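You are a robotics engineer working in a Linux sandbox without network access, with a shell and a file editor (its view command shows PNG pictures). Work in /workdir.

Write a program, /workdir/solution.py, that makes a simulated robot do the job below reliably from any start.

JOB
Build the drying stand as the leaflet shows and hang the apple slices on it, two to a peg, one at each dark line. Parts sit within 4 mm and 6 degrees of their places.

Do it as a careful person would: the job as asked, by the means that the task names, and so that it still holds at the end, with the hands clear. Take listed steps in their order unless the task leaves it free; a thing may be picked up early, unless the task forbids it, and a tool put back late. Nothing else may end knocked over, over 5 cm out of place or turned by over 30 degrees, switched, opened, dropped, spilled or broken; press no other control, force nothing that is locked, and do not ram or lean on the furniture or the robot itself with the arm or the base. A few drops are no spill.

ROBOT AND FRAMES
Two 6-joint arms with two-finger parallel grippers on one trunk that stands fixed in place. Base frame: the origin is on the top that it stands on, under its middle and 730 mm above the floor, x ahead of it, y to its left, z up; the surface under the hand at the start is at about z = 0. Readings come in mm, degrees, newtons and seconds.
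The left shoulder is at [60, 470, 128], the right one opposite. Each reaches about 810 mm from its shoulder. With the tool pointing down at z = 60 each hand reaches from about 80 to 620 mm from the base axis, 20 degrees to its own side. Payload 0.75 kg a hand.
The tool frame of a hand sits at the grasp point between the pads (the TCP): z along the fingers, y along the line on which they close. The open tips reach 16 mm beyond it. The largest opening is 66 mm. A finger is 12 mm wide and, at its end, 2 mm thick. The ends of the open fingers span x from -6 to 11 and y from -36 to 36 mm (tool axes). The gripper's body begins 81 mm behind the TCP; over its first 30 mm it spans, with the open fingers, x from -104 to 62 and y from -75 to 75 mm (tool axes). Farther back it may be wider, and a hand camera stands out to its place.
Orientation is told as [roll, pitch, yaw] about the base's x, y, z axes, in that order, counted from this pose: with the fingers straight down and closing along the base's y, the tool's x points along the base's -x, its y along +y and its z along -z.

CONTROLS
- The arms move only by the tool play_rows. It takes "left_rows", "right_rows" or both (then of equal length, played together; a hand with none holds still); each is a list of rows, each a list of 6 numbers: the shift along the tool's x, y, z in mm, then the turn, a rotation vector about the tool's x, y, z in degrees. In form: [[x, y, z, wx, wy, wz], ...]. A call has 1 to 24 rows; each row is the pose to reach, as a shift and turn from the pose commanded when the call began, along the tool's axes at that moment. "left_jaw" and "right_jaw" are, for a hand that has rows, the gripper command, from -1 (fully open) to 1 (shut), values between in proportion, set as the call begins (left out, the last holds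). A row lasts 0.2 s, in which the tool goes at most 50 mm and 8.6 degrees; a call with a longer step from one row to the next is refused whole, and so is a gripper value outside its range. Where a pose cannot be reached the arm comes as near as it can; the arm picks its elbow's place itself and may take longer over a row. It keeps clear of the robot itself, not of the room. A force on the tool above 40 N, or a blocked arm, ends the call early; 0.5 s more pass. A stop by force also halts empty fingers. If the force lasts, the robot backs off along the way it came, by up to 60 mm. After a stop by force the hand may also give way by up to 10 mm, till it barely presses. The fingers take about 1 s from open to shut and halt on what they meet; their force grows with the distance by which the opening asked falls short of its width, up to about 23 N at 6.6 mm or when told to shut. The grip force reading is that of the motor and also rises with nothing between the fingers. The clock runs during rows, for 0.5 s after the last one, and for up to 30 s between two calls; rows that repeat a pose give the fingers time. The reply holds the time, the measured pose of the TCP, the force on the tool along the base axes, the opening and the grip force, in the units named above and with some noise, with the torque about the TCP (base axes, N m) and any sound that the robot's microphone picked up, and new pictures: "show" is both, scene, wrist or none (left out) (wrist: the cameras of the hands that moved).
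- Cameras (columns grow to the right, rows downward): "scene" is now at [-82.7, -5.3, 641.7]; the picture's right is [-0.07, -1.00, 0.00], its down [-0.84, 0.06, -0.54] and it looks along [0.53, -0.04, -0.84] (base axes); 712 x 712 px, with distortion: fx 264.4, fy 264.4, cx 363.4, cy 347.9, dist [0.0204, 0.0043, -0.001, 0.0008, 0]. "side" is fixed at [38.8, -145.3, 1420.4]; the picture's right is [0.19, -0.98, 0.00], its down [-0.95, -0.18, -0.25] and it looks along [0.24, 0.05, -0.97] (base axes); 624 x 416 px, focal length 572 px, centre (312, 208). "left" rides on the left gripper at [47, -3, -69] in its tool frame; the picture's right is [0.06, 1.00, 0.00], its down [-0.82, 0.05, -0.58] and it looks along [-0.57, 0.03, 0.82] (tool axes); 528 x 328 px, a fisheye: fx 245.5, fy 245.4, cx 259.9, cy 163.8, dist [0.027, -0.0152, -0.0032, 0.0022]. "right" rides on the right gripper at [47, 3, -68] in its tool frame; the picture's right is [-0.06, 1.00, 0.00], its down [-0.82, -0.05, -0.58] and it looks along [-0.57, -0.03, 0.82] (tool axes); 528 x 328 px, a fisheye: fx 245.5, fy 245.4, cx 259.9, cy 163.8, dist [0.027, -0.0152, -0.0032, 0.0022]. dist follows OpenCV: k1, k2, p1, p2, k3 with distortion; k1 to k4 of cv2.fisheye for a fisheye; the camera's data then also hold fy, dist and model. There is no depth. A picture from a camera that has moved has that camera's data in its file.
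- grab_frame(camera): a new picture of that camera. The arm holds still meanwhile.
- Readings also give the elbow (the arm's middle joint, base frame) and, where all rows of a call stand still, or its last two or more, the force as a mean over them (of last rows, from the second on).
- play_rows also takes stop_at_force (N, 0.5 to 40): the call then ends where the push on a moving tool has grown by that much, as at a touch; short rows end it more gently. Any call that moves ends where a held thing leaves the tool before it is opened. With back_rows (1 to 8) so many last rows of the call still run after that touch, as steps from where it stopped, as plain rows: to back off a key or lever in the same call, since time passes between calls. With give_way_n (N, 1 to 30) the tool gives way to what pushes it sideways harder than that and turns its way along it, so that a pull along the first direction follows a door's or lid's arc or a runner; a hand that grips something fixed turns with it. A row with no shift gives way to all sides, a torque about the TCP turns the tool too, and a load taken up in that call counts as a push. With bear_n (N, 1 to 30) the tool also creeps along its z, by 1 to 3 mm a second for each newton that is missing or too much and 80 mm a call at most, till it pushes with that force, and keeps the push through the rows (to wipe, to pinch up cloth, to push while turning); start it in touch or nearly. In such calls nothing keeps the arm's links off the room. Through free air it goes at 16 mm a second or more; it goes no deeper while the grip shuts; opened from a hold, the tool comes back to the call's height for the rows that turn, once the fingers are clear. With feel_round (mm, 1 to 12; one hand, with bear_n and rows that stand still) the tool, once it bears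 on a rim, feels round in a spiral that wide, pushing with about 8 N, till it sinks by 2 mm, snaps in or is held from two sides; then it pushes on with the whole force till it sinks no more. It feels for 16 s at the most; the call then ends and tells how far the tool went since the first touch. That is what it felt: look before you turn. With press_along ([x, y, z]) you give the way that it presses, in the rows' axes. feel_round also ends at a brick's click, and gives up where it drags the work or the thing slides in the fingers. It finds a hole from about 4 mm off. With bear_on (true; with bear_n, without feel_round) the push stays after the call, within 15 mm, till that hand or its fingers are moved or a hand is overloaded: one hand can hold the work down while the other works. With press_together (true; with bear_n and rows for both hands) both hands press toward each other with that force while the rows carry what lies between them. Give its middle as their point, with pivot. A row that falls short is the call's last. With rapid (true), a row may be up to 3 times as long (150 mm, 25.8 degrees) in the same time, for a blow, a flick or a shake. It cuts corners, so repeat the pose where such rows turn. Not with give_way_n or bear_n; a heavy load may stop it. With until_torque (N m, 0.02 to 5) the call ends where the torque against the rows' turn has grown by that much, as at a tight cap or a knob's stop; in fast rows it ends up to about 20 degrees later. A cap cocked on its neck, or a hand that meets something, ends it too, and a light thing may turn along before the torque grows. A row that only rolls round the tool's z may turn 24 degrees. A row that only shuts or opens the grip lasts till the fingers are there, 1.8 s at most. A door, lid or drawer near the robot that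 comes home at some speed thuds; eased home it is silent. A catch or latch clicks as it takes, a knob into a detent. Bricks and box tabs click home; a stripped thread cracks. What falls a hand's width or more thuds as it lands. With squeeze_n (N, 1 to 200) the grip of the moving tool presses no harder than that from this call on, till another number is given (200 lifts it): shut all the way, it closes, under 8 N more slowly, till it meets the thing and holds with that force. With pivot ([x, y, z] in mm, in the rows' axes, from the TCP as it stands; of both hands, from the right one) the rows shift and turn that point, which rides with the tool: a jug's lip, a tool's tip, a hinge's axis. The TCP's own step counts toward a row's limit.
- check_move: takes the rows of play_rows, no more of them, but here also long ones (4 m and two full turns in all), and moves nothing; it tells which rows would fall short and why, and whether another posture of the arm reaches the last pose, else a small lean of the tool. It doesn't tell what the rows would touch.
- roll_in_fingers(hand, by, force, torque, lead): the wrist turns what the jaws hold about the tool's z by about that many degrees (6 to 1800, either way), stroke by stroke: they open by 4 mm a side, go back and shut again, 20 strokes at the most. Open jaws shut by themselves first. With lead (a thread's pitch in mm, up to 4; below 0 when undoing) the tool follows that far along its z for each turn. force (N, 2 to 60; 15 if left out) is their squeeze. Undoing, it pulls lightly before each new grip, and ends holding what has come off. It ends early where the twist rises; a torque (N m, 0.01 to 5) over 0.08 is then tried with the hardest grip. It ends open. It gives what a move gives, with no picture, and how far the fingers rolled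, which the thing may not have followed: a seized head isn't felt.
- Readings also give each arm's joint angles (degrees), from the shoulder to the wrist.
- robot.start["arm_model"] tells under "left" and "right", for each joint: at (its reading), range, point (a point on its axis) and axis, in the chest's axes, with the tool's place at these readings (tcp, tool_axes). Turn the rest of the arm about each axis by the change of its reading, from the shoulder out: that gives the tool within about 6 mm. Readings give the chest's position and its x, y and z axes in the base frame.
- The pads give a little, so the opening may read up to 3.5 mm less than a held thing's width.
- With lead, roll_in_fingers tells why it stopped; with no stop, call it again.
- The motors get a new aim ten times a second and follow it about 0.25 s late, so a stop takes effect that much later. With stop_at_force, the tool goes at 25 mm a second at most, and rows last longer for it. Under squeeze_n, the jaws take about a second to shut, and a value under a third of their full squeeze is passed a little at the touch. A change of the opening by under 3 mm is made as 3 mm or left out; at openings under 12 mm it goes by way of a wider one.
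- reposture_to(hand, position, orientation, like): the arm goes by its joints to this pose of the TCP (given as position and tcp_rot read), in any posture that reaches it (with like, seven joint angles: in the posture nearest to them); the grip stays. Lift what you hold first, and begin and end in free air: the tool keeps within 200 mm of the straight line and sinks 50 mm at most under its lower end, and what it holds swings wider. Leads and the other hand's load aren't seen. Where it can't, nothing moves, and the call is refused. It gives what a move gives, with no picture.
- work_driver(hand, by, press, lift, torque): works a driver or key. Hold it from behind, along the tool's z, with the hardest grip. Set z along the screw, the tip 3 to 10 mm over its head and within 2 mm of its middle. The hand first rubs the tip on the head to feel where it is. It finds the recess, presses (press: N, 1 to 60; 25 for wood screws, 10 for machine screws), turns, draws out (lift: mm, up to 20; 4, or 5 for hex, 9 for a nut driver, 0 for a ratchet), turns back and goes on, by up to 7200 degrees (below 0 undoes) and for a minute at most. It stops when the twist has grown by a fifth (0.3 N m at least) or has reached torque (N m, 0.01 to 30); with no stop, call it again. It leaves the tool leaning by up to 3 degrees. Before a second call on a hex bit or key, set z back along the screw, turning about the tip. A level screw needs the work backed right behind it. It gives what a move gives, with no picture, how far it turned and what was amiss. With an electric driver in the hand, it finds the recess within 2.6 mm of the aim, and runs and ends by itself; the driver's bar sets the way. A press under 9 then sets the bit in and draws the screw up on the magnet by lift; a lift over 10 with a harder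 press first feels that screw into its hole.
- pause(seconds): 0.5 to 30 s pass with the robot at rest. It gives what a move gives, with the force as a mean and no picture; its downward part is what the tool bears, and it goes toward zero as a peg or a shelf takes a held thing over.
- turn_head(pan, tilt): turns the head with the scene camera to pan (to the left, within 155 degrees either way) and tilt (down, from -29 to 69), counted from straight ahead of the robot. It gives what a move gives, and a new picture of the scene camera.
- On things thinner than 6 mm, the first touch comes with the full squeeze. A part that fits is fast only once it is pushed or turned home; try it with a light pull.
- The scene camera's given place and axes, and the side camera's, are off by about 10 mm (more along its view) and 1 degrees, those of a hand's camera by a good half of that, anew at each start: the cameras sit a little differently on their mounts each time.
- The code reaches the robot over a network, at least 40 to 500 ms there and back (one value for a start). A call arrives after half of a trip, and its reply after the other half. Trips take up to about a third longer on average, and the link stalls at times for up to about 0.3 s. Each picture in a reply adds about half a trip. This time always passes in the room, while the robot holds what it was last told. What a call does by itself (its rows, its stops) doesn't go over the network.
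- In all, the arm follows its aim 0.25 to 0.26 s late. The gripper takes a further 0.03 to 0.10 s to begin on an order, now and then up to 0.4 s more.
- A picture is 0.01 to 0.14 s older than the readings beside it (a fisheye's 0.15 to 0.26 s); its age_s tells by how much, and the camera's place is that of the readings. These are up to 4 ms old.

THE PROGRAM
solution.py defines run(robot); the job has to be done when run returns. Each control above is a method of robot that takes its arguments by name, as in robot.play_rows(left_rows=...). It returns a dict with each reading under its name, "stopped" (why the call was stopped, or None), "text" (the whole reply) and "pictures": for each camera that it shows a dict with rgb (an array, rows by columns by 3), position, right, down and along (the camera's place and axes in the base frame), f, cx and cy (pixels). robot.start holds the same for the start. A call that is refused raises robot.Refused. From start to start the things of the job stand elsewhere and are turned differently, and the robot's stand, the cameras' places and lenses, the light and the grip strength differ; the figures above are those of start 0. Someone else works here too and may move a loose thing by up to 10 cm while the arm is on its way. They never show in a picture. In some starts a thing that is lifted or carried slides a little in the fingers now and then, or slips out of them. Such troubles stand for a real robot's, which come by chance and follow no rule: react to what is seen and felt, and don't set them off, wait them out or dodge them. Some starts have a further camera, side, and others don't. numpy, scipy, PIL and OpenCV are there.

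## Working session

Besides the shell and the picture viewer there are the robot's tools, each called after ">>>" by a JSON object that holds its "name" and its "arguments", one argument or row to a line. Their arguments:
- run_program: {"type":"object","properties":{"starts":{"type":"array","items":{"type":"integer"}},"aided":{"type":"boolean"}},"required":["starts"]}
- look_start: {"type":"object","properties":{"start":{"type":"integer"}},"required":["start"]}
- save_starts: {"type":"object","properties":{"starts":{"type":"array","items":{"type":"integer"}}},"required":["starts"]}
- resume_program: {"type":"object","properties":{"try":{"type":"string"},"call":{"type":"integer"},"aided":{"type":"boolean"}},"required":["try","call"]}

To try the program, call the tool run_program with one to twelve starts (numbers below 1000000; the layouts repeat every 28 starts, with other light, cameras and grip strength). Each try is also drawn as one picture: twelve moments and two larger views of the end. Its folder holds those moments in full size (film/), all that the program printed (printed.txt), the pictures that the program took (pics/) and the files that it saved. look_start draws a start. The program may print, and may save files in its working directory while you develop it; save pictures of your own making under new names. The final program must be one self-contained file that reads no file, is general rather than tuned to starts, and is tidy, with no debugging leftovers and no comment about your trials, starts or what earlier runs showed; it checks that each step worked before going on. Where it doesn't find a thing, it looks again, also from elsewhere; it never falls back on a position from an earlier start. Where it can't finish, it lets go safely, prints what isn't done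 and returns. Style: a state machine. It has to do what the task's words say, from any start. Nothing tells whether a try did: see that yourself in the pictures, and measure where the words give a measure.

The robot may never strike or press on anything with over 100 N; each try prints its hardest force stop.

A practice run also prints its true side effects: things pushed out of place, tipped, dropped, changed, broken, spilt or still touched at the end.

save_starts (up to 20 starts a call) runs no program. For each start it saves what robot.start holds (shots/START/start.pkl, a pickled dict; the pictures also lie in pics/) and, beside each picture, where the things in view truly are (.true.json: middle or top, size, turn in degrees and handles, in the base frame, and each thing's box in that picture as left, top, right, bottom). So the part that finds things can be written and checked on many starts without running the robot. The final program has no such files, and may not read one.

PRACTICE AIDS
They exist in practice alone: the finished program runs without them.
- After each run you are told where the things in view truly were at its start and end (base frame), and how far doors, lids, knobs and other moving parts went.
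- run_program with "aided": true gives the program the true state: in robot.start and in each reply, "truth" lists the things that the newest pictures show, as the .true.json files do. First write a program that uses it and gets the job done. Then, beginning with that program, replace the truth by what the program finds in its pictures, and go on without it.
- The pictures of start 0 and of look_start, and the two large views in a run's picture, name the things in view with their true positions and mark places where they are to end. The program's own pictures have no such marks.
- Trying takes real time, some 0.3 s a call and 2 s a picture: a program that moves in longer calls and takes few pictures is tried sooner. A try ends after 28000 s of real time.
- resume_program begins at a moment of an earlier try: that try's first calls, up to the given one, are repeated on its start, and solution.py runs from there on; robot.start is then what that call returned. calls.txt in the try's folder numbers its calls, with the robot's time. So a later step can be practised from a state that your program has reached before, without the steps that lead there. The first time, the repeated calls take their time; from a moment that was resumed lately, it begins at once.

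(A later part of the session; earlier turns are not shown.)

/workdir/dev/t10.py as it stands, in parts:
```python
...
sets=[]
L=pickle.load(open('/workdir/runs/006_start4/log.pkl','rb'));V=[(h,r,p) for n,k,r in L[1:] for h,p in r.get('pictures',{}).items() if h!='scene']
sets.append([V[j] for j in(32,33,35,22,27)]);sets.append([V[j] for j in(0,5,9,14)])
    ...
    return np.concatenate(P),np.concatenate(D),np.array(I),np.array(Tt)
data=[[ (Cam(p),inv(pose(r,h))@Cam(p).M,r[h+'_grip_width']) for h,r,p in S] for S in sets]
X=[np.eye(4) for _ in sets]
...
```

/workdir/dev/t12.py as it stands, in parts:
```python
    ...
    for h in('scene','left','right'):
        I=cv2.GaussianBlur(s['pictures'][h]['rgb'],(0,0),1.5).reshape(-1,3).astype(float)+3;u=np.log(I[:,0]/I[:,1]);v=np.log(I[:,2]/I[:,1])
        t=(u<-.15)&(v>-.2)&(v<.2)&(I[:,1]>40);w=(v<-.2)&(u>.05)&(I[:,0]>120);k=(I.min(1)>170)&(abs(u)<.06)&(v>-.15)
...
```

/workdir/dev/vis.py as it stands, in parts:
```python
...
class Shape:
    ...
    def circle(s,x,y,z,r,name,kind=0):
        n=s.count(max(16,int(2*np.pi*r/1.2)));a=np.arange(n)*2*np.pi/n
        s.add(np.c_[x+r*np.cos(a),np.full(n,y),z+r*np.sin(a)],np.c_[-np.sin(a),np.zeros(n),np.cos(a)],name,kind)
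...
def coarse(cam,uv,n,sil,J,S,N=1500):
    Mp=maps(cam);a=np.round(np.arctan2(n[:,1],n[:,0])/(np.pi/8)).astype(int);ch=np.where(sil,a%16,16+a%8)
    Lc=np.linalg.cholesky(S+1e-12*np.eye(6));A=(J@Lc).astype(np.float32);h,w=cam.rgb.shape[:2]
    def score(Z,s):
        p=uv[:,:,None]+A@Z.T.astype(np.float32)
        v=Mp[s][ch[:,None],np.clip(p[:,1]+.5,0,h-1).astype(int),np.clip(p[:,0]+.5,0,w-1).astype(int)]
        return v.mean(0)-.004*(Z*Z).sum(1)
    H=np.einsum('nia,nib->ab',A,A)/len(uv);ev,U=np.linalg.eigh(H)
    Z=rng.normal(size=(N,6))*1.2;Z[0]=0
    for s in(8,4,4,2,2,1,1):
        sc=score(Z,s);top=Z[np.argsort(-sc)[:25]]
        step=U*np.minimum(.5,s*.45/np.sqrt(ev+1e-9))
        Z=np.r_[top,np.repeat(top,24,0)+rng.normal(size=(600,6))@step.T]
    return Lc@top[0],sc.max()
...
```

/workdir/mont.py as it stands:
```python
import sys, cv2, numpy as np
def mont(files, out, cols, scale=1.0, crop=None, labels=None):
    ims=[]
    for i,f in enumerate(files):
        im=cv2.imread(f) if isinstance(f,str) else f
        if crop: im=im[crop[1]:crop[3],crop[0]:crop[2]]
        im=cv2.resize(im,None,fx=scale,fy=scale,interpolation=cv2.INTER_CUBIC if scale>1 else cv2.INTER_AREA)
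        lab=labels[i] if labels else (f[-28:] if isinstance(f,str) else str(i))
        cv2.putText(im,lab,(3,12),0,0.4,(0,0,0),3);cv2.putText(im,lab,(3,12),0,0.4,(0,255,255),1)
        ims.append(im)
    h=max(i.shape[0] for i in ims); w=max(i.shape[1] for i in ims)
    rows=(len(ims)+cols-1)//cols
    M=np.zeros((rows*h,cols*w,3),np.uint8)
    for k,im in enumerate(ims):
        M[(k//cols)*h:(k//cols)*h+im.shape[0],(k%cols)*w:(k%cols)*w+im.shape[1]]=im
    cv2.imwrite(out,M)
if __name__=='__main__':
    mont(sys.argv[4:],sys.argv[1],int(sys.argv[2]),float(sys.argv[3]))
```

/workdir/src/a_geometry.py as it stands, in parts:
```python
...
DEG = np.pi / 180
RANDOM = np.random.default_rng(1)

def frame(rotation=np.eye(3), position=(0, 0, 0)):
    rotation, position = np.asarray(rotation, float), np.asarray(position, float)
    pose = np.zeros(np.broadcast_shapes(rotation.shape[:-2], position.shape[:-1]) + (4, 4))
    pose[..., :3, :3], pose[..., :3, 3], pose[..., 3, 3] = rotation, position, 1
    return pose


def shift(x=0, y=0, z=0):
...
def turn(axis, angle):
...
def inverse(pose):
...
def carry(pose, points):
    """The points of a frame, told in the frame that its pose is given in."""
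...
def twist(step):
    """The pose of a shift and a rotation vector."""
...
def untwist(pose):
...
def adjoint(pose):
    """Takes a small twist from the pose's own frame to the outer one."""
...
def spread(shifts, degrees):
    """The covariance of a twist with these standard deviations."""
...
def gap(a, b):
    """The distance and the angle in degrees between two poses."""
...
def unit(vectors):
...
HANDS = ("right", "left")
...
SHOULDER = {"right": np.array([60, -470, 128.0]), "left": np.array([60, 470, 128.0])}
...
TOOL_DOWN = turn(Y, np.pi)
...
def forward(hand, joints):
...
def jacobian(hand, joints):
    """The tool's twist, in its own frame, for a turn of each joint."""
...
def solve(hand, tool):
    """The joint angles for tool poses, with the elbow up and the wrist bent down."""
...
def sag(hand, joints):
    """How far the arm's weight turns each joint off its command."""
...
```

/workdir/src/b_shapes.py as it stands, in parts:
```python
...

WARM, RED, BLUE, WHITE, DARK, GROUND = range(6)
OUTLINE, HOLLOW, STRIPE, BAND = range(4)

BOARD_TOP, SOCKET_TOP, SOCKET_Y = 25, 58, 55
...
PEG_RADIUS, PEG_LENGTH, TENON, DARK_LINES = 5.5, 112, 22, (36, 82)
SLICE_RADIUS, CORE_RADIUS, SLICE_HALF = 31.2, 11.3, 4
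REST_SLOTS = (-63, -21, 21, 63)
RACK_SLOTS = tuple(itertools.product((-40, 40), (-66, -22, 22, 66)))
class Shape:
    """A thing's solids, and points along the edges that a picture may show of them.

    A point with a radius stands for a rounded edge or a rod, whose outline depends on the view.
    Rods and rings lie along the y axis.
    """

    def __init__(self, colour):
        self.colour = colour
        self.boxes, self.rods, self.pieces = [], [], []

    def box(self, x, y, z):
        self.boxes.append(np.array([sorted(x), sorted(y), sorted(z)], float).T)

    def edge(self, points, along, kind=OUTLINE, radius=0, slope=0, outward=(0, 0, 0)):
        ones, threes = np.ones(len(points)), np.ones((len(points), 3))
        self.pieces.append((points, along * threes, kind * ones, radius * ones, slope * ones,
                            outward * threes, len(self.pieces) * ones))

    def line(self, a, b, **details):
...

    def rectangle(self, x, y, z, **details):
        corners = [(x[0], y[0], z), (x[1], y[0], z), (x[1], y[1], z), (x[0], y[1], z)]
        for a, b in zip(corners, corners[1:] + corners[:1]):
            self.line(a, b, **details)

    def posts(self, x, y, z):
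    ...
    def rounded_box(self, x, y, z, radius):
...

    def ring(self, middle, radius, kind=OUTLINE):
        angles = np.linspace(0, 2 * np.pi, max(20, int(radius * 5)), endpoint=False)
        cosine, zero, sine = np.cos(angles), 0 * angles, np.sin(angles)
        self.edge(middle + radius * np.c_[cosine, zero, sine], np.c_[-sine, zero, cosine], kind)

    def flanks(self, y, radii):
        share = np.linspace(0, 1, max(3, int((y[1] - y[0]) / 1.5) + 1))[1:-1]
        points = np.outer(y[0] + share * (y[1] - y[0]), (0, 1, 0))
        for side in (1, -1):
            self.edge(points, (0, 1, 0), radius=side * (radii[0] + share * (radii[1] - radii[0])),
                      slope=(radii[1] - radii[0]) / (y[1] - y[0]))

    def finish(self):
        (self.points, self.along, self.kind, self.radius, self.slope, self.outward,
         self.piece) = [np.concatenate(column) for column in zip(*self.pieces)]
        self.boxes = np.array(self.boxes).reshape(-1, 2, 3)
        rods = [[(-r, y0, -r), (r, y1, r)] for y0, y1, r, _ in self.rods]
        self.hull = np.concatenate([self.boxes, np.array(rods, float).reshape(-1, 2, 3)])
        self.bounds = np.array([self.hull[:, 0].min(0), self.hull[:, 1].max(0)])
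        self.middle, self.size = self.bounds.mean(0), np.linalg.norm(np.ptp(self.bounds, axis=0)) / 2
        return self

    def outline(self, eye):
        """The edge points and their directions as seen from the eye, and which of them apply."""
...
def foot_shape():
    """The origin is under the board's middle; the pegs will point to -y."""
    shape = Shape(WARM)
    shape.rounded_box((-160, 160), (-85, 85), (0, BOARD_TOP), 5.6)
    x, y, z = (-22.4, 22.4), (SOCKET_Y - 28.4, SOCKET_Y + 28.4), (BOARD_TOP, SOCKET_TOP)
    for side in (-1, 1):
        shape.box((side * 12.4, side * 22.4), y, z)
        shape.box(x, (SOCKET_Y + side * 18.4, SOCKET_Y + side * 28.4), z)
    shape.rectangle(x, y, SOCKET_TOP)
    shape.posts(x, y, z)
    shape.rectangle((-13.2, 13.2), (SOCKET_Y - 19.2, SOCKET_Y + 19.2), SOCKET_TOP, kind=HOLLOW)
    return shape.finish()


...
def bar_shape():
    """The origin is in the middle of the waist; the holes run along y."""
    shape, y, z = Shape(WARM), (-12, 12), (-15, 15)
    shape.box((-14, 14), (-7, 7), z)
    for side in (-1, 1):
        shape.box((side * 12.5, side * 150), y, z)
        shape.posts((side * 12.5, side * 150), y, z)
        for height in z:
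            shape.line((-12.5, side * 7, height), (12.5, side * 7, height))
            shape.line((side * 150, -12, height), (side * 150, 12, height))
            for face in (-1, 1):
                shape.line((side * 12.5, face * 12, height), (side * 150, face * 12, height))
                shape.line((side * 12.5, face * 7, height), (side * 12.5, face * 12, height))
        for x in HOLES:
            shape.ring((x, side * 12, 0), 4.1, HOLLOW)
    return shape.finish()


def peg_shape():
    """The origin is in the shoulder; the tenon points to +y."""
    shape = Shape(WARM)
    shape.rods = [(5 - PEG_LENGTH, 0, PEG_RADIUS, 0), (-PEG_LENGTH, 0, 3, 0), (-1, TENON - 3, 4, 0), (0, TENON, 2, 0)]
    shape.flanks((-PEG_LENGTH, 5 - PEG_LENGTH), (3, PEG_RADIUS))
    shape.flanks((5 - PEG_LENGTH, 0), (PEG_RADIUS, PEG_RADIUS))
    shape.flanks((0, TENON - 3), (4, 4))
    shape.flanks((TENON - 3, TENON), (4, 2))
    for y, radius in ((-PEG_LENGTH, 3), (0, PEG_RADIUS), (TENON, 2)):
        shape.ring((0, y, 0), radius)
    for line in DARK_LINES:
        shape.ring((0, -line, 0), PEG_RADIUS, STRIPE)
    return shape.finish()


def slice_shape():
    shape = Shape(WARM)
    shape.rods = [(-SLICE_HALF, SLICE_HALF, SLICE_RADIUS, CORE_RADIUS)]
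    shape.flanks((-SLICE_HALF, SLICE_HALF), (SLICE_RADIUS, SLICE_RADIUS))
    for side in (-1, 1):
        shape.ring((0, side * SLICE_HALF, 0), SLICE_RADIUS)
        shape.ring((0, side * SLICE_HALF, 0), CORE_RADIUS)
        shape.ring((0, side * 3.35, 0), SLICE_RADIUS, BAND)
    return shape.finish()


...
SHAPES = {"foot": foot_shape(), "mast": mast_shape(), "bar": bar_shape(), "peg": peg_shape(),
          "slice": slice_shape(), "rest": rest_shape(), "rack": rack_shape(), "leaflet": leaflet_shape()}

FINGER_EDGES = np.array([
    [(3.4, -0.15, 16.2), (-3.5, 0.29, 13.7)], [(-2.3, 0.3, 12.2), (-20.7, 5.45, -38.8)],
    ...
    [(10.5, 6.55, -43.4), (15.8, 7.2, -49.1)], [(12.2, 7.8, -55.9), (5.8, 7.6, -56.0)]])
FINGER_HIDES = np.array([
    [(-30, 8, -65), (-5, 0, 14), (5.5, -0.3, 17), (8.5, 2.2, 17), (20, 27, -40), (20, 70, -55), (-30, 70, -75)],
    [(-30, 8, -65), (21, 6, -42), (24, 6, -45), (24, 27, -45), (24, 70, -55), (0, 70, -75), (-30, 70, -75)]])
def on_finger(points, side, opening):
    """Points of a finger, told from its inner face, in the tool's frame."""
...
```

View /workdir/v/a.png

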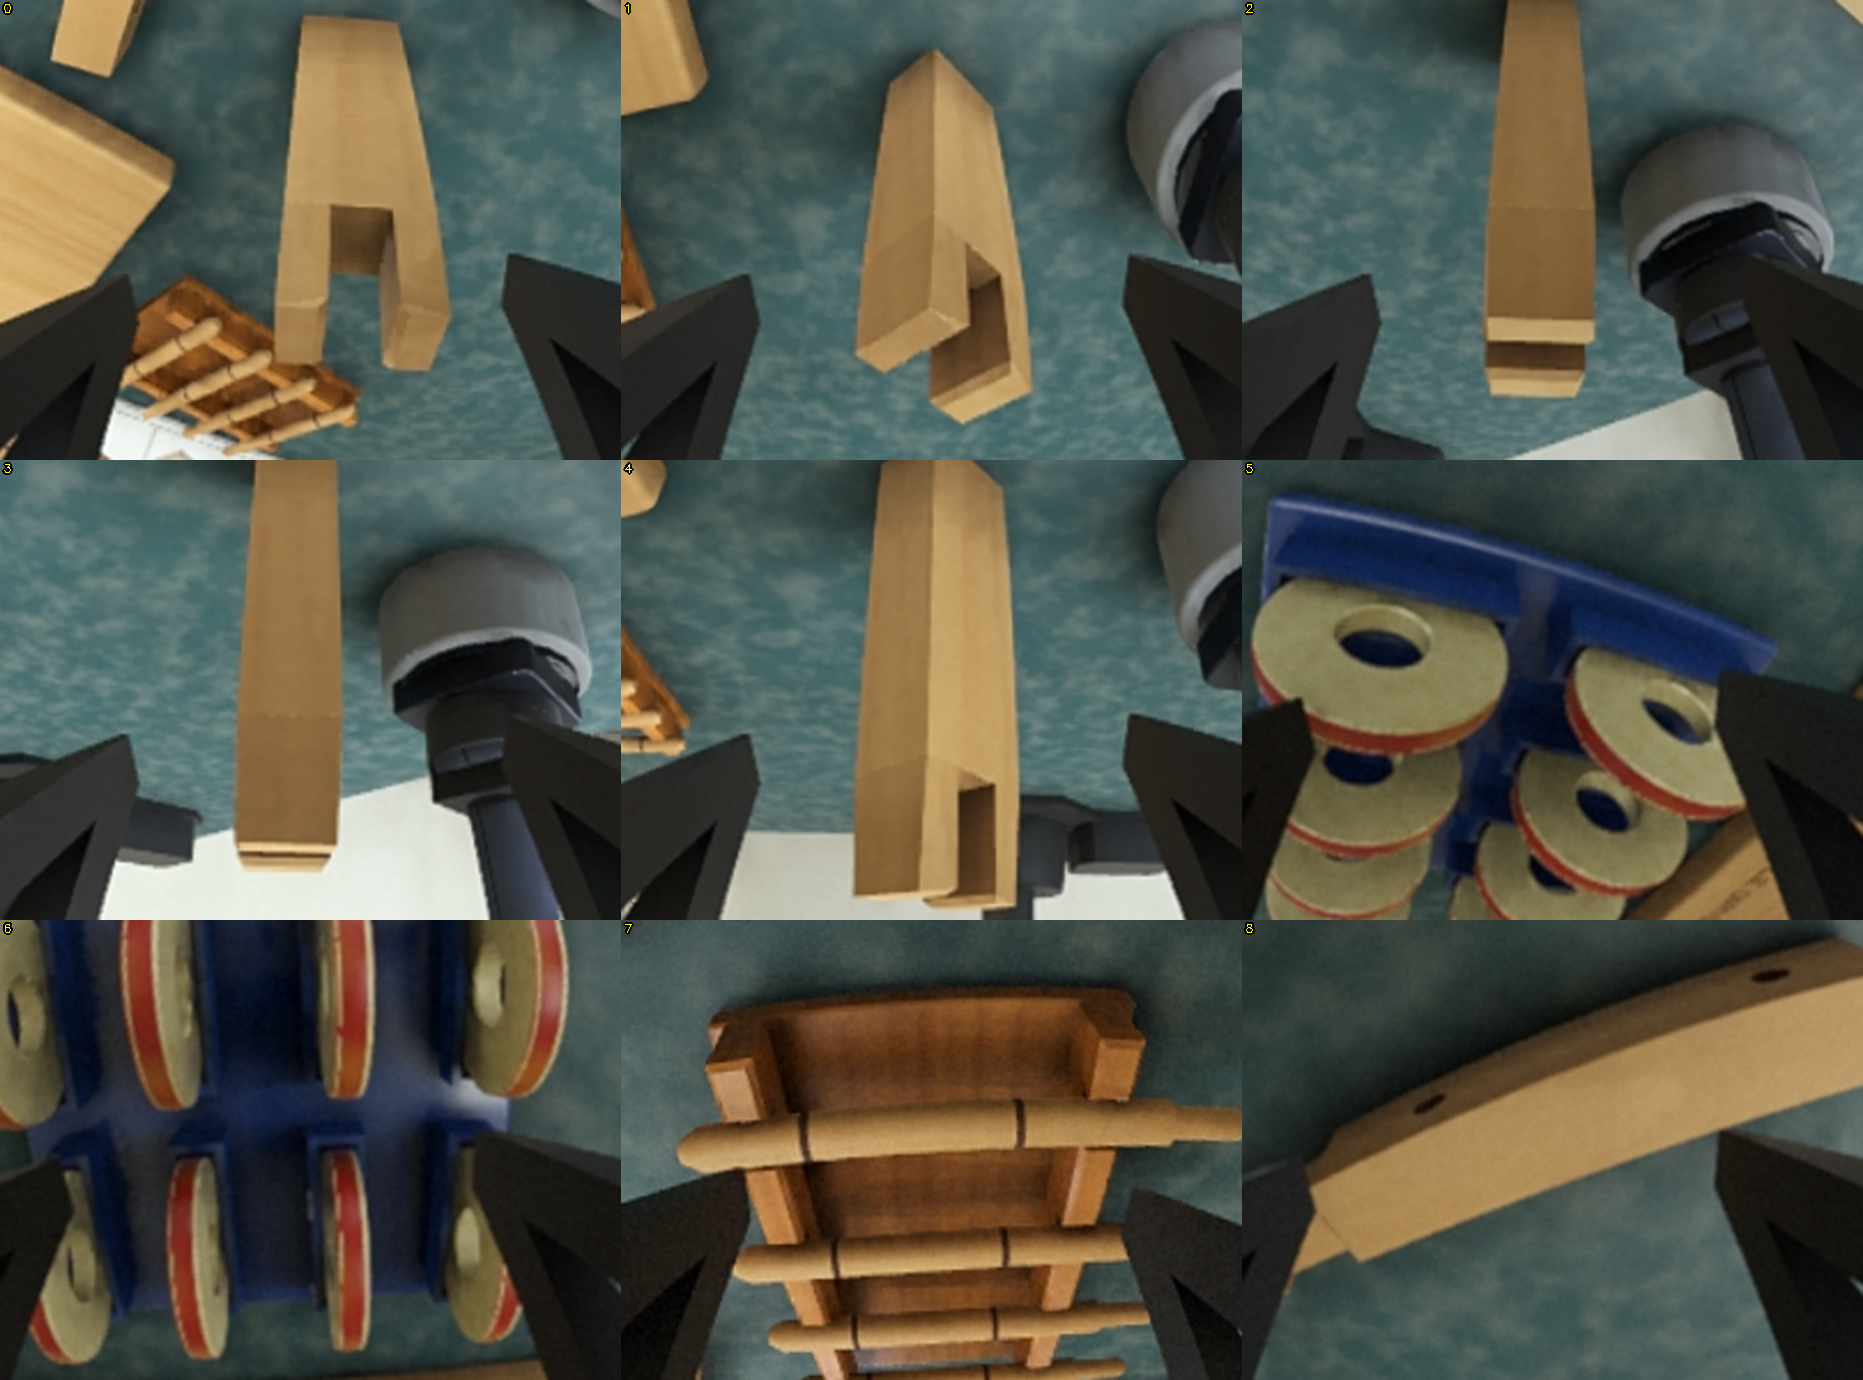

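```bash
cd /workdir/src; python - <<'E'
s=open('b_shapes.py').read()
def rep(a,b):
    global s
    assert s.count(a)==1,(a,s.count(a)); s=s.replace(a,b)
rep('''WARM, RED, BLUE, WHITE, DARK, GROUND = range(6)
OUTLINE, HOLLOW, STRIPE, BAND = range(4)
''','''TABLE, WOOD, SHADE, BROWN, FLESH, PEEL, BLUE, WHITE, BLACK = range(9)
# For each colour: log(red / green), log(blue / green), and 0.4 log(brightness / the table's).
TINTS = np.array([(-0.27, -0.02, 0), (0.21, -0.44, 0.2), (0.25, -0.45, -0.2), (0.5, -0.68, 0), (0.03, -0.33, 0.16),
                  (0.9, -0.15, -0.05), (-0.5, 0.65, -0.25), (0, 0, 0.36), (0, 0, -0.36)], np.float32)
''')
rep('''    Rods and rings lie along the y axis.
''','''    A point with an inward direction borders a patch of its own colour. Rods and rings lie along y.
''')
rep('''    def edge(self, points, along, kind=OUTLINE, radius=0, slope=0, outward=(0, 0, 0)):
        ones, threes = np.ones(len(points)), np.ones((len(points), 3))
        self.pieces.append((points, along * threes, kind * ones, radius * ones, slope * ones,
                            outward * threes, len(self.pieces) * ones))
''','''    def edge(self, points, along, colour=None, inward=0, radius=0, slope=0, outward=0):
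        ones, threes = np.ones(len(points), int), np.ones((len(points), 3))
        self.pieces.append((points, along * threes, (colour or self.colour) * ones, inward * threes,
                            radius * ones, slope * ones, outward * threes, len(self.pieces) * ones))
''')
rep('''    def rectangle(self, x, y, z, **details):
        corners = [(x[0], y[0], z), (x[1], y[0], z), (x[1], y[1], z), (x[0], y[1], z)]
        for a, b in zip(corners, corners[1:] + corners[:1]):
            self.line(a, b, **details)
''','''    def rectangle(self, x, y, z, hollow=False):
        corners = np.array([(x[0], y[0], z), (x[1], y[0], z), (x[1], y[1], z), (x[0], y[1], z)])
        for a, b in zip(corners, np.roll(corners, 1, 0)):
            self.line(a, b, **(dict(colour=SHADE, inward=unit(corners.mean(0) - (a + b) / 2)) if hollow else {}))
''')
rep('''    def ring(self, middle, radius, kind=OUTLINE):
        angles = np.linspace(0, 2 * np.pi, max(20, int(radius * 5)), endpoint=False)
        cosine, zero, sine = np.cos(angles), 0 * angles, np.sin(angles)
        self.edge(middle + radius * np.c_[cosine, zero, sine], np.c_[-sine, zero, cosine], kind)

    def flanks(self, y, radii):''','''    def ring(self, middle, radius, hollow=False, **details):
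        angles = np.linspace(0, 2 * np.pi, max(20, int(radius * 5)), endpoint=False)
        spokes = np.c_[np.cos(angles), 0 * angles, np.sin(angles)]
        self.edge(middle + radius * spokes, np.cross(spokes, (0, 1, 0)),
                  **(dict(colour=SHADE, inward=-spokes) if hollow else details))

    def band(self, y, half, radius, colour):
        for side in (-1, 1):
            self.ring((0, y + side * half, 0), radius, colour=colour, inward=(0, -side, 0))

    def flanks(self, y, radii, colour=None):''')
rep("self.edge(points, (0, 1, 0), radius=","self.edge(points, (0, 1, 0), colour, radius=")
rep("self.along, self.kind, self.radius","self.along, self.colours, self.inward, self.radius")
rep("SOCKET_TOP, kind=HOLLOW)","SOCKET_TOP, hollow=True)")
rep("4.1, HOLLOW)","4.1, hollow=True)")
rep("shape.ring((0, -line, 0), PEG_RADIUS, STRIPE)","shape.band(-line, 0.9, PEG_RADIUS, SHADE)")
rep('''    shape = Shape(WARM)
    shape.rods = [(-SLICE_HALF''','''    shape = Shape(FLESH)
    shape.rods = [(-SLICE_HALF''')
rep("(SLICE_RADIUS, SLICE_RADIUS))\n","(SLICE_RADIUS, SLICE_RADIUS), PEEL)\n    shape.band(0, 3.35, SLICE_RADIUS, PEEL)\n")
rep("        shape.ring((0, side * 3.35, 0), SLICE_RADIUS, BAND)\n","")
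rep('''    shape = Shape(WARM)
    shape.rounded_box((-85''','''    shape = Shape(BROWN)
    shape.rounded_box((-85''')
s=s.replace('Shape(WARM)','Shape(WOOD)')
rep('''        self.bounds = np.array([self.hull[:, 0].min(0), self.hull[:, 1].max(0)])
''','''        spots = np.r_[self.hull.reshape(-1, 3), self.points]
        self.bounds = np.array([spots.min(0), spots.max(0)])
''')
i=s.index('FINGER_EDGES');j=s.index('FINGER_HIDES')
s=s[:i]+'''# Each edge of a finger: its two ends, and the way from it into the finger.
FINGER_EDGES = np.array([
    [(-2.3, 0.3, 12.2), (-20.7, 5.45, -38.8), (0, 1, 0)], [(14.5, 15.2, -13.3), (8.85, 3.1, 14.8), (-1, 0, 0)],
    [(6.9, 4.8, -25.3), (10.0, 6.5, -41.9), (1, 0, 0)], [(10.5, 6.55, -43.4), (15.8, 7.2, -49.1), (1, 0, 1)],
    [(12.2, 7.8, -55.9), (5.8, 7.6, -56.0), (0, 0, -1)]])
'''+s[j:]
s+='''

def open_fingers_shape(opening):
    shape = Shape(TABLE)
    for side, (a, b, inward) in itertools.product((-1, 1), FINGER_EDGES):
        shape.line(*on_finger((a, b), side, opening), colour=BLACK, inward=inward * (1, side, 1))
    return shape.finish()


def kind_of(name):
    return name.rstrip("0123456789")
'''
open('b_shapes.py','w').write(s)
E
cat > c_vision.py <<'E'
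from b_shapes import *

# ---------------------------------------------------------------- pictures and edges

def tint(rgb):
    logs = np.log(rgb + 5)
    return np.stack([logs[..., 0] - logs[..., 1], logs[..., 2] - logs[..., 1],
                     0.4 * np.log((rgb.mean(-1) + 5) / 88)], -1)


def sample(image, pixels):
    """The image's values at these pixels, interpolated."""
    flat = pixels.astype(np.float32).reshape(len(pixels), -1, 2)
    values = cv2.remap(image, flat, None, cv2.INTER_LINEAR, borderMode=cv2.BORDER_REPLICATE)
    return values.reshape(pixels.shape[:-1] + image.shape[2:])


class Picture:
    """A picture with its lens, and a mask of what the robot hides in it."""

    def __init__(self, data):
        self.rgb = np.asarray(data["rgb"], np.float32)
        self.focal = np.array([data["f"], data.get("fy", data["f"])])
        self.centre = np.array([data["cx"], data["cy"]])
        self.lens = np.array(data.get("dist", np.zeros(5)), float)
        self.fisheye = data.get("model") == "fisheye"
        left, _, right = np.linalg.svd(np.c_[data["right"], data["down"], data["along"]])
        self.pose = frame(left @ right, data["position"])
        self.hidden = np.zeros(self.rgb.shape[:2], np.uint8)
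        self.blurred = {}

    def tints(self, blur):
        if blur not in self.blurred:
            self.blurred[blur] = tint(cv2.GaussianBlur(self.rgb, (0, 0), blur)).astype(np.float32)
        return self.blurred[blur]

    def pixels(self, points):
        """Where points of the camera's frame show."""
        k = self.lens
        if self.fisheye:
            radius = np.linalg.norm(points[..., :2], axis=-1, keepdims=True) + 1e-9
            angle = np.arctan2(radius, points[..., 2:])
            flat = points[..., :2] / radius * angle * np.polyval([*k[3::-1], 1], np.minimum(angle, 1.3) ** 2)
        else:
            flat = points[..., :2] / np.maximum(points[..., 2:], 1e-3)
            square = np.minimum((flat ** 2).sum(-1, keepdims=True), 5)
            flat = (flat * (np.polyval([k[4], k[1], k[0], 1], square) + 2 * (flat @ k[[3, 2]])[..., None])
                    + square * k[[3, 2]])
        return flat * self.focal + self.centre

    def rays(self, pixels):
        flat = (pixels - self.centre) / self.focal
        for _ in range(5):
            size = np.linalg.norm(flat, axis=-1, keepdims=True) + 1e-9
            rays = np.concatenate([flat, size / np.tan(size) if self.fisheye else np.ones_like(size)], -1)
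            flat = flat + (pixels - self.pixels(rays)) / self.focal
        return unit(rays)

    def shows(self, points):
        """Which points of the camera's frame lie in the picture, clear of the mask."""
        pixels = self.pixels(points)
        clipped = np.clip(pixels, 4, np.array(self.hidden.shape[::-1]) - 5)
        inside = (points[..., Z] > 8) & (clipped == pixels).all(-1)
        if self.fisheye:
            inside &= np.linalg.norm(pixels - self.centre, axis=-1) < self.hidden.shape[1] / 2 - 12
        return inside & (self.hidden[clipped[..., 1].astype(int), clipped[..., 0].astype(int)] == 0)

    def hide_balls(self, centres, radii):
        distance = np.linalg.norm(centres, axis=1)
        near = (centres[:, Z] > 0.3 * distance) & (distance > radii)
        centres, radii = centres[near], radii[near]
        across = unit(np.cross(centres, (0.01, 1, 0)))
        angles = np.linspace(0, 2 * np.pi, 12, endpoint=False)[:, None, None]
        rims = centres + 1.1 * radii[:, None] * (np.cos(angles) * across + np.sin(angles) * np.cross(across, unit(centres)))
        for rim in np.swapaxes(self.pixels(rims), 0, 1):
            cv2.fillPoly(self.hidden, [np.clip(rim, -3000, 3000).astype(np.int32)], 1)

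    def hide_fingers(self, view, opening):
        mask = np.zeros_like(self.hidden)
        height, width = mask.shape
        for side, corners in itertools.product((-1, 1), FINGER_HIDES):
            corners = on_finger(corners, side, opening)
            rim = np.concatenate([np.linspace(a, b, 8) for a, b in zip(corners[:-1], corners[1:])])
            rim = self.pixels(carry(view, rim))
            rim = np.r_[rim, [(width / 2 + side * width, 2 * height), (rim[0, 0], 2 * height)]]
            cv2.fillPoly(mask, [rim.astype(np.int32)], 1)
        self.hidden |= cv2.dilate(mask, np.ones((7, 7), np.uint8))


def cast(bodies, rays, shrink=0):
    """For rays of the camera: the depth and the number of the first body met (-1 for none)."""
    depth, first = np.full(len(rays), np.inf), np.full(len(rays), -1)
    for number, (shape, view) in enumerate(bodies):
        middle = carry(view, [shape.middle])[0]
        near = np.nonzero(middle @ middle - np.maximum(rays @ middle, 0) ** 2 < shape.size ** 2)[0]
        if len(near):
            reach = shape.cast(inverse(view)[:3, 3], rays[near] @ view[:3, :3], shrink)
            closer = reach < depth[near]
            depth[near[closer]], first[near[closer]] = reach[closer], number
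    return depth, first


class Edges:
    """The edge points that a picture should show of the first bodies of a list.

    Each has a normal that points out of its colour, the step in tint expected across it,
    and its motion in the picture for a twist of its body.
    """

    def __init__(self, picture, bodies, count):
        self.picture = picture
        parts = [self.project(number, *bodies[number]) for number in range(count)]
        self.body, self.piece, colour, points, self.pixels, self.normal, marked, self.motion = [
            np.concatenate(column) for column in zip(*parts)]
        self.range = np.linalg.norm(points, axis=1)
        clear = cast(bodies, unit(points), 0.25)[0] > self.range - 0.3
        inner, outer = [cast(bodies, picture.rays(self.pixels + side * self.normal))[1] for side in (-1.5, 1.5)]
        flip = ~marked & (inner != self.body)
        self.normal[flip] *= -1
        clear &= ~flip | (outer == self.body)
        beyond = np.where(marked, self.body, np.where(flip, inner, outer))
        self.step = TINTS[colour] - TINTS[np.array([shape.colour for shape, _ in bodies] + [TABLE])[beyond]]
        for name in ("body", "piece", "pixels", "normal", "motion", "range", "step"):
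            setattr(self, name, getattr(self, name)[clear])
        self.contrast = np.linalg.norm(self.step, axis=1)
        self.across = np.einsum("ni,nij->nj", self.normal, self.motion)

    def project(self, number, shape, view):
        points, along, valid = shape.outline(inverse(view)[:3, 3])
        seen, rotation = carry(view, points), view[:3, :3]
        pixels = self.picture.pixels(seen)
        tangent = self.picture.pixels(seen + along @ rotation.T * 0.1) - pixels
        stride = np.maximum(1, np.round(0.25 / (np.linalg.norm(tangent, axis=1) + 1e-6))).astype(int)
        keep = valid & self.picture.shows(seen) & (np.arange(len(points)) % stride == 0)
        points, seen, pixels, inward = points[keep], seen[keep], pixels[keep], shape.inward[keep]
        slide = np.stack([self.picture.pixels(seen + 0.01 * axis) - pixels for axis in rotation.T], 2) / 0.01
        normal = unit(tangent[keep]) @ np.array([[0, 1.0], [-1, 0]])
        normal[np.einsum("ni,nij,nj->n", normal, slide, inward) > 0] *= -1
        return (np.full(len(points), number), shape.piece[keep] + 1000 * number, shape.colours[keep], seen, pixels,
                normal, inward.any(1), np.concatenate([slide, np.cross(points[:, None], slide)], 2))

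    def agreement(self, step):
        """From 0 to 1: how well steps in tint (points, tries, 3) fit the expected ones."""
        signed = np.einsum("nmc,nc->nm", step, self.step) / (0.45 * self.contrast ** 2 + 1e-6)[:, None]
        plain = np.exp(-(step[..., :2] ** 2).sum(-1) / 0.09)
        return np.where(self.contrast[:, None] > 0.1, np.clip(signed, 0, 1), plain)

    def measure(self, reach):
        """The offset along each normal to the best edge within reach, and that edge's strength."""
        steps = np.arange(-reach - 2.5, reach + 2.6, 0.5)
        tangent = self.normal @ np.array([[0, -1.0], [1, 0]])
        grid = (self.pixels[:, None, None] + steps[:, None, None] * self.normal[:, None, None]
                + np.array([-1.5, -0.5, 0.5, 1.5])[:, None] * tangent[:, None, None])
        profile = sample(self.picture.rgb, grid).mean(2)
        slope = np.linalg.norm(profile[:, 6:-2] - profile[:, 2:-6], axis=2)
        tints = tint(profile)
        strength = (slope * self.agreement(tints[:, :-8] - tints[:, 8:]))[:, 1:-1]
        before, at, after, steps = slope[:, :-2], slope[:, 1:-1], slope[:, 2:], steps[5:-5]
        strength = strength * ((at >= before) & (at > after))
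        best = (np.sqrt(strength) * np.exp(-(steps / reach) ** 2)).argmax(1)
        before, at, after, strength = [a[np.arange(len(best)), best] for a in (before, at, after, strength)]
        return steps[best] + np.clip((before - after) / np.minimum(before + after - 2 * at, -1e-6) / 4, -0.3, 0.3), strength

    def crowded(self):
        """Which points have a parallel edge close by that could be taken for them."""
        a, b = cKDTree(self.pixels).query_pairs(5.5, output_type="ndarray").T
        facing = (self.normal[a] * self.normal[b]).sum(1)
        apart = abs(((self.pixels[a] - self.pixels[b]) * self.normal[a]).sum(1))
        close = (abs(facing) > 0.9) & (apart > 0.8) & (apart < 3.5)
        crowded = np.zeros(len(self.pixels), bool)
        for one, other in ((a, b), (b, a)):
            alike = (self.step[one] * self.step[other]).sum(1) * facing > 0.3 * self.contrast[one] ** 2
            crowded[one[close & (alike | (self.contrast[one] < 0.1))]] = True
        return crowded

    def search(self, root):
        """Random search, from coarse to fine, for the bodies' twists; root @ root.T is their covariance."""
        pick = np.nonzero(self.contrast > 0.1)[0]
        pick = pick[::max(1, len(pick) // 200)]
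        if len(pick) < 8:
            return np.zeros(len(root))
        motion = self.motion[pick] @ root.reshape(-1, 6, len(root))[self.body[pick]]
        sizes, ways = np.linalg.eigh(np.einsum("nia,nib->ab", motion, motion) / len(pick))
        sizes, ways = np.sqrt(np.maximum(sizes[-7:], 1e-9)), ways[:, -7:]
        motion, normal = motion @ ways, self.normal[pick, None]
        expected = self.step[pick] / (0.6 * self.contrast[pick, None] ** 2)
        tries = np.r_[[0 * sizes], RANDOM.normal(0, 1.2, (1500, len(sizes)))]
        for scale in (8, 4, 4, 2, 2, 1, 1):
            if scale > sizes[-1]:
                continue
            tints = self.picture.tints(0.4 + 0.5 * scale)
            pixels = self.pixels[pick, None] + np.swapaxes(motion @ tries.T, 1, 2)
            step = sample(tints, pixels - (scale + 0.5) * normal) - sample(tints, pixels + (scale + 0.5) * normal)
            score = np.clip(np.einsum("nmc,nc->nm", step, expected), -0.3, 1).mean(0) - 0.004 * (tries ** 2).sum(1)
            best = tries[np.argsort(-score)[:20]]
            jitter = RANDOM.normal(size=(500, len(sizes))) * np.minimum(0.5, 0.45 * scale / sizes)
            tries = np.r_[best, np.repeat(best, 25, 0) + jitter]
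        return root @ ways @ tries[0]

    def information(self, offset, weight, count):
        """The normal equations for the bodies' twists. Each model edge may be off as a whole by a little."""
        rows = np.zeros((len(offset), count, 6))
        rows[np.arange(len(offset)), self.body] = self.across
        rows = np.c_[rows.reshape(len(offset), -1), offset]
        member = np.unique(self.piece)[:, None] == self.piece
        bias = 0.2 ** 2 + (0.12 * self.picture.focal[0] * member.sum(1) / (member @ self.range)) ** 2
        sums = member @ (rows * weight[:, None])
        normal = rows.T * weight @ rows - sums.T / (1 / bias + member @ weight) @ sums
        return normal[:-1, :-1], normal[:-1, -1]
E
cat > d_world.py <<'E'
from c_vision import *

# ---------------------------------------------------------------- what is known of the room

STRAY = spread(0.6, 0.15)
ARM_ERROR = np.r_[np.array([1, 1, 1, 1.3, 1.6, 2]) * DEG, np.full(12, 0.4 * DEG), np.full(6, 0.3),
                  1, 1, 1, np.full(3, 0.3 * DEG), np.sqrt(np.diag(STRAY))]
MODEL_ERROR = spread(0.08, 0.06)
IN_PLACE = 0.55


class World:
    """A Kalman filter over the arms' errors and the poses of cameras and things, each on its parent."""

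    def __init__(self):
        self.cov, self.slot = np.zeros((0, 0)), {}
        self.parent, self.seat = {}, {}
        self.head, self.joints, self.opening = np.eye(4), {}, {}
        self.error = {hand: np.zeros(len(ARM_ERROR)) for hand in HANDS}
        for hand in HANDS:
            self.reset(hand, np.diag(ARM_ERROR ** 2))

    def reset(self, name, cov):
        if name not in self.slot:
            self.slot[name] = slice(len(self.cov), len(self.cov) + len(cov))
            self.cov = np.pad(self.cov, (0, len(cov)))
        slot = self.slot[name]
        self.cov[slot] = self.cov[:, slot] = 0
        self.cov[slot, slot] = cov

    def put(self, name, parent, seat, cov):
        """Takes it that a thing sits so on its parent (None for the table)."""
        self.parent[name], self.seat[name] = parent, seat
        self.reset(name, cov)

    def loosen(self, name, cov):
        end = self.slot[name].stop
        self.cov[end - 6:end, end - 6:end] += cov

    def forget(self, name):
        for child in self.children(name):
            self.forget(child)
        del self.parent[name], self.seat[name]

    def children(self, name):
        return [child for child in self.things() if self.parent[child] == name]

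    def family(self, name):
        return [name] + [member for child in self.children(name) for member in self.family(child)]

    def things(self):
        return [name for name in self.seat if kind_of(name) in SHAPES]

    def read_joints(self, hand, joints):
        """The arm's unmodelled error fades, and a new one grows, as it moves on."""
        if hand in self.joints:
            distance, angle = gap(forward(hand, self.joints[hand]), forward(hand, joints))
            kept, end = np.exp(-(distance + 3.5 * angle) / 150), self.slot[hand].stop
            self.error[hand] = np.r_[self.error[hand][:-6], kept * self.error[hand][-6:]]
            self.cov[end - 6:end] *= kept
            self.cov[:, end - 6:end] *= kept
            self.loosen(hand, (1 - kept ** 2) * STRAY)
        self.joints[hand] = joints

    @staticmethod
    def error_terms(hand, joints):
        return np.hstack([np.diag(term) for term in (np.ones(6), np.sin(joints), np.cos(joints), sag(hand, joints))])

    def true_tool(self, hand, joints):
        """Where the tool truly is when the joints read so."""
        error, stand = self.error[hand], shift(*SHOULDER[hand])
        tool = forward(hand, joints + self.error_terms(hand, joints) @ error[:-12])
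        return stand @ twist(error[-12:-6]) @ inverse(stand) @ tool @ twist(error[-6:])

    def joints_for(self, hand, tool):
        """What the joints must read for the tool to be truly there."""
        joints = solve(hand, tool)
        for _ in range(4):
            step = np.linalg.solve(jacobian(hand, joints) + 1e-9 * np.eye(6),
                                   untwist(inverse(self.true_tool(hand, joints)) @ tool))
            joints = joints + np.clip(step, -0.3, 0.3)
        return joints

    def pose(self, name):
        if name in HANDS:
            return self.true_tool(name, self.joints[name])
        if name in (None, "head"):
            return self.head if name else np.eye(4)
        return self.pose(self.parent[name]) @ self.seat[name]

    def poses(self, names):
        known = {}

        def pose(name):
            if name not in known:
                known[name] = pose(self.parent[name]) @ self.seat[name] if name in self.seat else self.pose(name)
            return known[name]

        return [pose(name) for name in names]

    def sensitivity(self, name):
        """The twist of a pose, in its own frame, for each error of the filter."""
        if name in self.seat:
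            matrix = adjoint(inverse(self.seat[name])) @ self.sensitivity(self.parent[name])
            matrix[:, self.slot[name]] = np.eye(6)
            return matrix
        matrix = np.zeros((6, len(self.cov)))
        if name in HANDS:
            joints = self.joints[name]
            stand = inverse(forward(name, joints)) @ shift(*SHOULDER[name])
            matrix[:, self.slot[name]] = np.c_[jacobian(name, joints) @ self.error_terms(name, joints),
                                               adjoint(stand), np.eye(6)]
        return matrix

    def relative_sensitivity(self, names, base):
        own, (base_pose, *poses) = self.sensitivity(base), self.poses([base] + names)
        return np.concatenate([self.sensitivity(name) - adjoint(inverse(pose) @ base_pose) @ own
                               for name, pose in zip(names, poses)])

    def doubt(self, name, base, point=(0, 0, 0)):
        """Standard deviations of a thing's point and of its turn (degrees) in its own axes, as seen from base."""
        matrix = adjoint(shift(*np.negative(point))) @ self.relative_sensitivity([name], base)
        return np.sqrt(np.diag(matrix @ self.cov @ matrix.T)) / np.repeat([1, DEG], 3)

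    def state(self):
        return dict(self.parent), dict(self.seat), dict(self.error), dict(self.slot), self.cov.copy()

    def restore(self, state):
        *tables, cov = state
        self.parent, self.seat, self.error, self.slot = map(dict, tables)
        self.cov = cov.copy()

    def correct(self, state, change):
        _, seats, errors, _, _ = state
        self.seat = {name: seat @ twist(change[self.slot[name]]) for name, seat in seats.items()}
        self.error = {hand: error + change[self.slot[hand]] for hand, error in errors.items()}

    def bodies(self, camera, names):
        """Shapes and poses in the camera's frame: first those named, then all that may hide them."""
        names = names + [name for name in self.things() if name not in names]
        eye, *poses = self.poses([camera] + names)
        return [(open_fingers_shape(self.opening[name]) if name in HANDS else SHAPES[kind_of(name)], inverse(eye) @ pose)
                for name, pose in zip(names, poses)]

    def match(self, camera, picture, names, least=IN_PLACE):
        """Fits the things to the picture and learns from those that show where they should.

        Returns, for each thing with enough of its edges in view, the share of them that was found.
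        """
        start, count = self.state(), len(names)
        matrix = self.relative_sensitivity(names, camera)
        prior = matrix @ self.cov @ matrix.T + np.kron(np.eye(count), MODEL_ERROR)
        edges = Edges(picture, self.bodies(camera, names), count)
        if len(edges.body) < 8:
            return {}
        firmness = np.linalg.inv(prior)
        gain = self.cov @ matrix.T @ firmness
        change, support, trusted = gain @ edges.search(np.linalg.cholesky(prior)), {}, np.ones(count)
        for reach in (5, 3, 2, 2):
            self.correct(start, change)
            edges = Edges(picture, self.bodies(camera, names), count)
            if len(edges.body) < 8:
                self.restore(start)
                return {}
            offset, strength = edges.measure(reach)
            worth = np.minimum(strength / 25, 1) ** 2 * np.where(edges.crowded(), 0.1, 1) / 0.5 ** 2
            so_far, residual = matrix @ change, offset
            for _ in range(4):
                weight = worth * trusted[edges.body] / (1 + (residual / (0.3 * reach)) ** 2) ** 1.5
                normal, right = edges.information(offset, weight, count)
                twists = np.linalg.solve(normal + firmness, right + normal @ so_far)
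                residual = offset - (edges.across * (twists - so_far).reshape(count, 6)[edges.body]).sum(1)
            change = gain @ twists
            if reach == 2:
                due = np.bincount(edges.body, np.clip(edges.contrast / 0.35, 0.1, 1), count)
                found = np.clip(edges.contrast / 0.35, 0.1, 1) * (abs(residual) < 1.2) * (strength > 10)
                share = np.bincount(edges.body, found, count) / np.maximum(due, 1e-6)
                trusted = (share >= least) * trusted
                support = {name: share[i] for i, name in enumerate(names) if due[i] >= 6}
        self.correct(start, change)
        self.cov = self.cov - gain @ (prior - np.linalg.inv(normal + firmness)) @ gain.T
        self.cov = (self.cov + self.cov.T) / 2
        return support
E
cd ../dev; cat > dv.py <<'E'
import sys,pickle,time;sys.path[:0]=['/workdir/src','/workdir']
from d_world import *
from mont import mont
np.set_printoptions(precision=2,suppress=True,linewidth=200)
def overlay(W,cam,pic,names,sc=1.5):
    im=(255*(pic.rgb[...,::-1]/255.)**.75).astype(np.uint8);im[pic.hidden>0]=im[pic.hidden>0]//2+np.array([50,0,50],np.uint8)
    im=cv2.resize(im,None,fx=sc,fy=sc,interpolation=cv2.INTER_CUBIC)
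    if names:
        e=Edges(pic,W.bodies(cam,names),len(names))
        if len(e.body):
          off,st=e.measure(2)
          for p,o,s,c in zip(e.pixels,off,st,e.contrast):
            cv2.circle(im,tuple(((p+.5)*sc*16-8).astype(int)),int(8+sc*3),(0,255,0) if abs(o)<1.2 and s>10 else (0,0,255) if c>.1 else (255,128,0),-1,cv2.LINE_AA,4)
    return im
def tool(r,h): return frame(Rotation.from_euler('xyz',r[h+'_tcp_rot'],degrees=True).as_matrix(),r[h+'_position'])@TOOL_DOWN
def at(x,y,yaw,z=0): return shift(x,y,z)@turn(Z,yaw*DEG)
def show(M): return np.r_[M[:3,3],Rotation.from_matrix(M[:3,:3]).as_euler('xyz',degrees=True)]
E
cat > t14.py <<'E'
from dv import *
L=pickle.load(open('/workdir/runs/006_start4/log.pkl','rb'));W=World();s=L[0][2]
for h in HANDS: W.read_joints(h,solve(h,tool(s,h)));W.opening[h]=66
ims=[]
for h in HANDS:
    p=Picture(s['pictures'][h]);W.put(h+' camera',h,inverse(tool(s,h))@p.pose,spread((3.6,3.6,6.5),.4));C=W.seat[h+' camera']
    print(W.match(h+' camera',p,[h]),show(inverse(C)@W.seat[h+' camera']),W.doubt(h+' camera',h));ims.append(overlay(W,h+' camera',p,[h],1))
flat=spread((12,12,.1),(.05,.05,3))
for n,M in dict(foot=at(467,-132,-2),mast=at(226,223,-19),bar=at(159,-98,71,15),rest=at(315,101,-86),rack=at(422,-341,-94)).items(): W.put(n,None,M@twist(np.r_[RANDOM.normal(0,8,2),0,0,0,RANDOM.normal(0,.03)]),flat)
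for i,x in enumerate(REST_SLOTS): W.put(f'peg{i}','rest',shift(x,55,27),spread((1.5,3,.3),(.2,.01,1.2)))
for i,(x,y) in enumerate(RACK_SLOTS): W.put(f'slice{i}','rack',shift(x,y,38),spread((1,1,.3),(2,.01,1)))
V=[(h,r,p) for n,k,r in L[1:] for h,p in r.get('pictures',{}).items() if h!='scene']
for j,(h,r,d) in enumerate(V[:32]):
    for g in HANDS: W.read_joints(g,solve(g,tool(r,g)))
    p=Picture(d);cam=h+' camera';p.hide_fingers(inverse(W.seat[cam]),r[h+'_grip_width']);o={};t=time.time()
    for n in('foot','bar','rack','rest','mast'): o.update(W.match(cam,p,W.family(n)))
    print(j,'%.1fs'%(time.time()-t),' '.join(f'{k}:{v:.2f}' for k,v in o.items() if k[-1] not in '34567'))
    ims.append(overlay(W,cam,p,W.things(),1))
for n in W.things(): print(n,show(W.pose(n)),show(W.seat[n]) if W.parent[n] else '')
for h in HANDS: print(W.error[h][:6]/DEG)
mont([ims[i] for i in(0,1,2,6,9,12,15,17,24,26,29,32)],'/workdir/v/a.png',3,1.2)
E
python t14.py
```

```text
{'right': np.float64(0.8740740740740741)} [ 5.27  6.63  8.22 -0.39 -0.1   0.  ] [0.35 0.16 0.19 0.12 0.18 0.11]
{'left': np.float64(0.9647887323943662)} [-2.87  2.35 -0.22 -0.42  0.15  0.65] [0.38 0.16 0.13 0.12 0.2  0.12]
0 0.3s foot:0.96 bar:1.00 rack:0.78 slice0:0.37 slice1:0.32 slice2:0.23
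1 0.2s foot:0.94 bar:0.97 rack:0.77 slice0:0.58 slice1:0.56 slice2:0.41
2 0.2s foot:0.91 bar:1.00 rack:0.44 slice0:0.74 slice1:0.45 slice2:0.23
3 0.2s foot:1.00 bar:0.98 rest:0.74 peg0:0.64 peg1:0.46 peg2:0.31 mast:0.99
4 0.1s foot:1.00 bar:1.00 rest:0.92
5 0.1s bar:0.99 rest:0.88
6 0.1s bar:0.98
7 0.1s foot:0.63 rest:0.12 peg0:0.72 peg1:0.68 peg2:0.72
8 0.1s foot:0.67
9 0.1s foot:0.89 rest:0.89 peg1:0.83 peg2:0.73
10 0.1s foot:0.91 bar:0.92 rack:0.79
11 0.2s foot:0.90 rack:0.88 slice0:0.96 slice1:0.95 slice2:1.00 rest:0.38 peg1:0.84 peg2:0.90
12 0.1s foot:0.94 bar:0.89 rest:0.56 peg0:0.54 peg1:0.69 peg2:0.65 mast:0.90
13 0.2s foot:1.00 rack:0.84 slice0:0.80 slice1:0.78 slice2:0.52
14 0.2s foot:0.90 rack:0.71 slice0:0.85 slice1:0.81 slice2:0.73
15 0.2s foot:1.00 rack:0.49 slice0:0.89 slice1:0.85 slice2:0.86
16 0.2s foot:0.95 rack:0.61 slice0:0.92 slice1:0.78 slice2:0.95 rest:0.68 peg1:0.66 peg2:0.41
17 0.3s foot:0.94 rack:0.81 slice0:0.61 slice1:0.80 slice2:0.90 rest:0.65 peg0:0.81 peg1:0.40 peg2:0.54 mast:0.96
18 0.1s foot:0.91 rack:0.78 slice2:0.93
19 0.1s foot:0.93 rack:0.78 slice2:0.93
20 0.1s foot:0.93 rack:0.83 slice2:0.93
21 0.1s foot:0.93 rack:0.78 slice2:0.93
22 0.2s foot:1.00 rest:0.89 peg0:1.00 peg1:0.96 peg2:0.97 mast:1.00
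23 0.1s foot:0.88 bar:1.00 rest:0.71 peg0:0.90 peg1:0.94 peg2:0.88
24 0.1s foot:0.95 rest:0.83 peg0:0.96 peg1:0.96 peg2:0.84 mast:0.99
25 0.2s foot:0.92 bar:0.44 rack:0.50 slice0:0.75 slice1:0.72 slice2:0.78 rest:0.71 peg0:0.77 peg1:0.68 peg2:0.66 mast:0.66
26 0.1s foot:1.00 bar:0.89 rest:0.69 peg0:0.74 peg1:0.74 peg2:0.70
27 0.1s foot:0.93 bar:0.97 rest:0.75 peg0:0.78 peg1:0.70 peg2:0.69 mast:0.88
28 0.2s foot:0.96 rack:0.89 slice0:0.69 slice1:0.73 slice2:0.70 rest:0.67 peg0:0.81 peg1:0.60 peg2:0.72 mast:0.84
29 0.1s foot:0.88 bar:0.77 rest:0.83 peg0:0.81 peg1:0.59 peg2:0.68 mast:0.79
30 0.1s foot:0.89 bar:0.97 rest:0.82 peg0:0.88 peg1:0.65 peg2:0.69 mast:0.91
31 0.1s foot:0.77 bar:0.98 rest:0.61 peg0:0.76 peg1:0.66 peg2:0.64 mast:0.94
foot [ 470.44 -130.78    0.32   -0.08    0.16   -2.34] 
mast [229.16 226.41   0.12  -0.04   0.06 -19.09] 
bar [160.74 -95.13  14.9   -0.01   0.03  70.98] 
rest [317.75 103.21  -0.19   0.07   0.03 -86.59] 
rack [ 424.19 -340.97   -0.14    0.01   -0.03  -94.1 ] 
peg0 [369.16 170.63  27.4   -0.1    0.03 -86.58] [-64.25  55.37  27.48  -0.17   0.     0.01]
peg1 [371.76 127.07  27.52  -0.11   0.03 -86.63] [-20.62  55.37  27.63  -0.18   0.    -0.04]
peg2 [374.18  86.63  27.42  -0.09   0.03 -86.6 ] [19.9  55.38 27.55 -0.16  0.   -0.02]
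peg3 [376.68  44.5   27.44  -0.09   0.03 -86.63] [62.1  55.36 27.59 -0.16  0.   -0.04]
slice0 [ 360.79 -295.6    37.66   -0.89   -0.03  -94.17] [-40.71 -66.48  37.84  -0.91   0.    -0.07]
slice1 [ 404.99 -298.7    37.64   -0.91   -0.02  -93.96] [-40.78 -22.17  37.81  -0.92   0.01   0.13]
slice2 [ 449.12 -301.69   37.62   -0.8    -0.02  -93.56] [-40.95  22.06  37.78  -0.81   0.     0.53]
slice3 [ 493.21 -304.99   37.75   -0.74   -0.03  -93.78] [-40.8   66.27  37.9   -0.75  -0.     0.31]
slice4 [ 355.46 -375.86   37.7    -0.35   -0.03  -93.92] [ 39.73 -66.06  37.84  -0.36   0.     0.18]
slice5 [ 399.42 -379.11   37.86   -0.36   -0.03  -94.32] [ 39.82 -21.97  37.99  -0.37   0.    -0.23]
slice6 [ 443.37 -382.06   37.81   -0.85   -0.03  -94.  ] [39.63 22.07 37.93 -0.86  0.    0.1 ]
slice7 [ 487.44 -385.2    37.78   -0.94   -0.03  -93.96] [39.62 66.25 37.89 -0.95  0.    0.13]
[-1.05 -0.14 -0.49  2.45 -0.17  0.52]
[-0.96 -0.07 -0.5   3.13 -0.97 -0.34]
```

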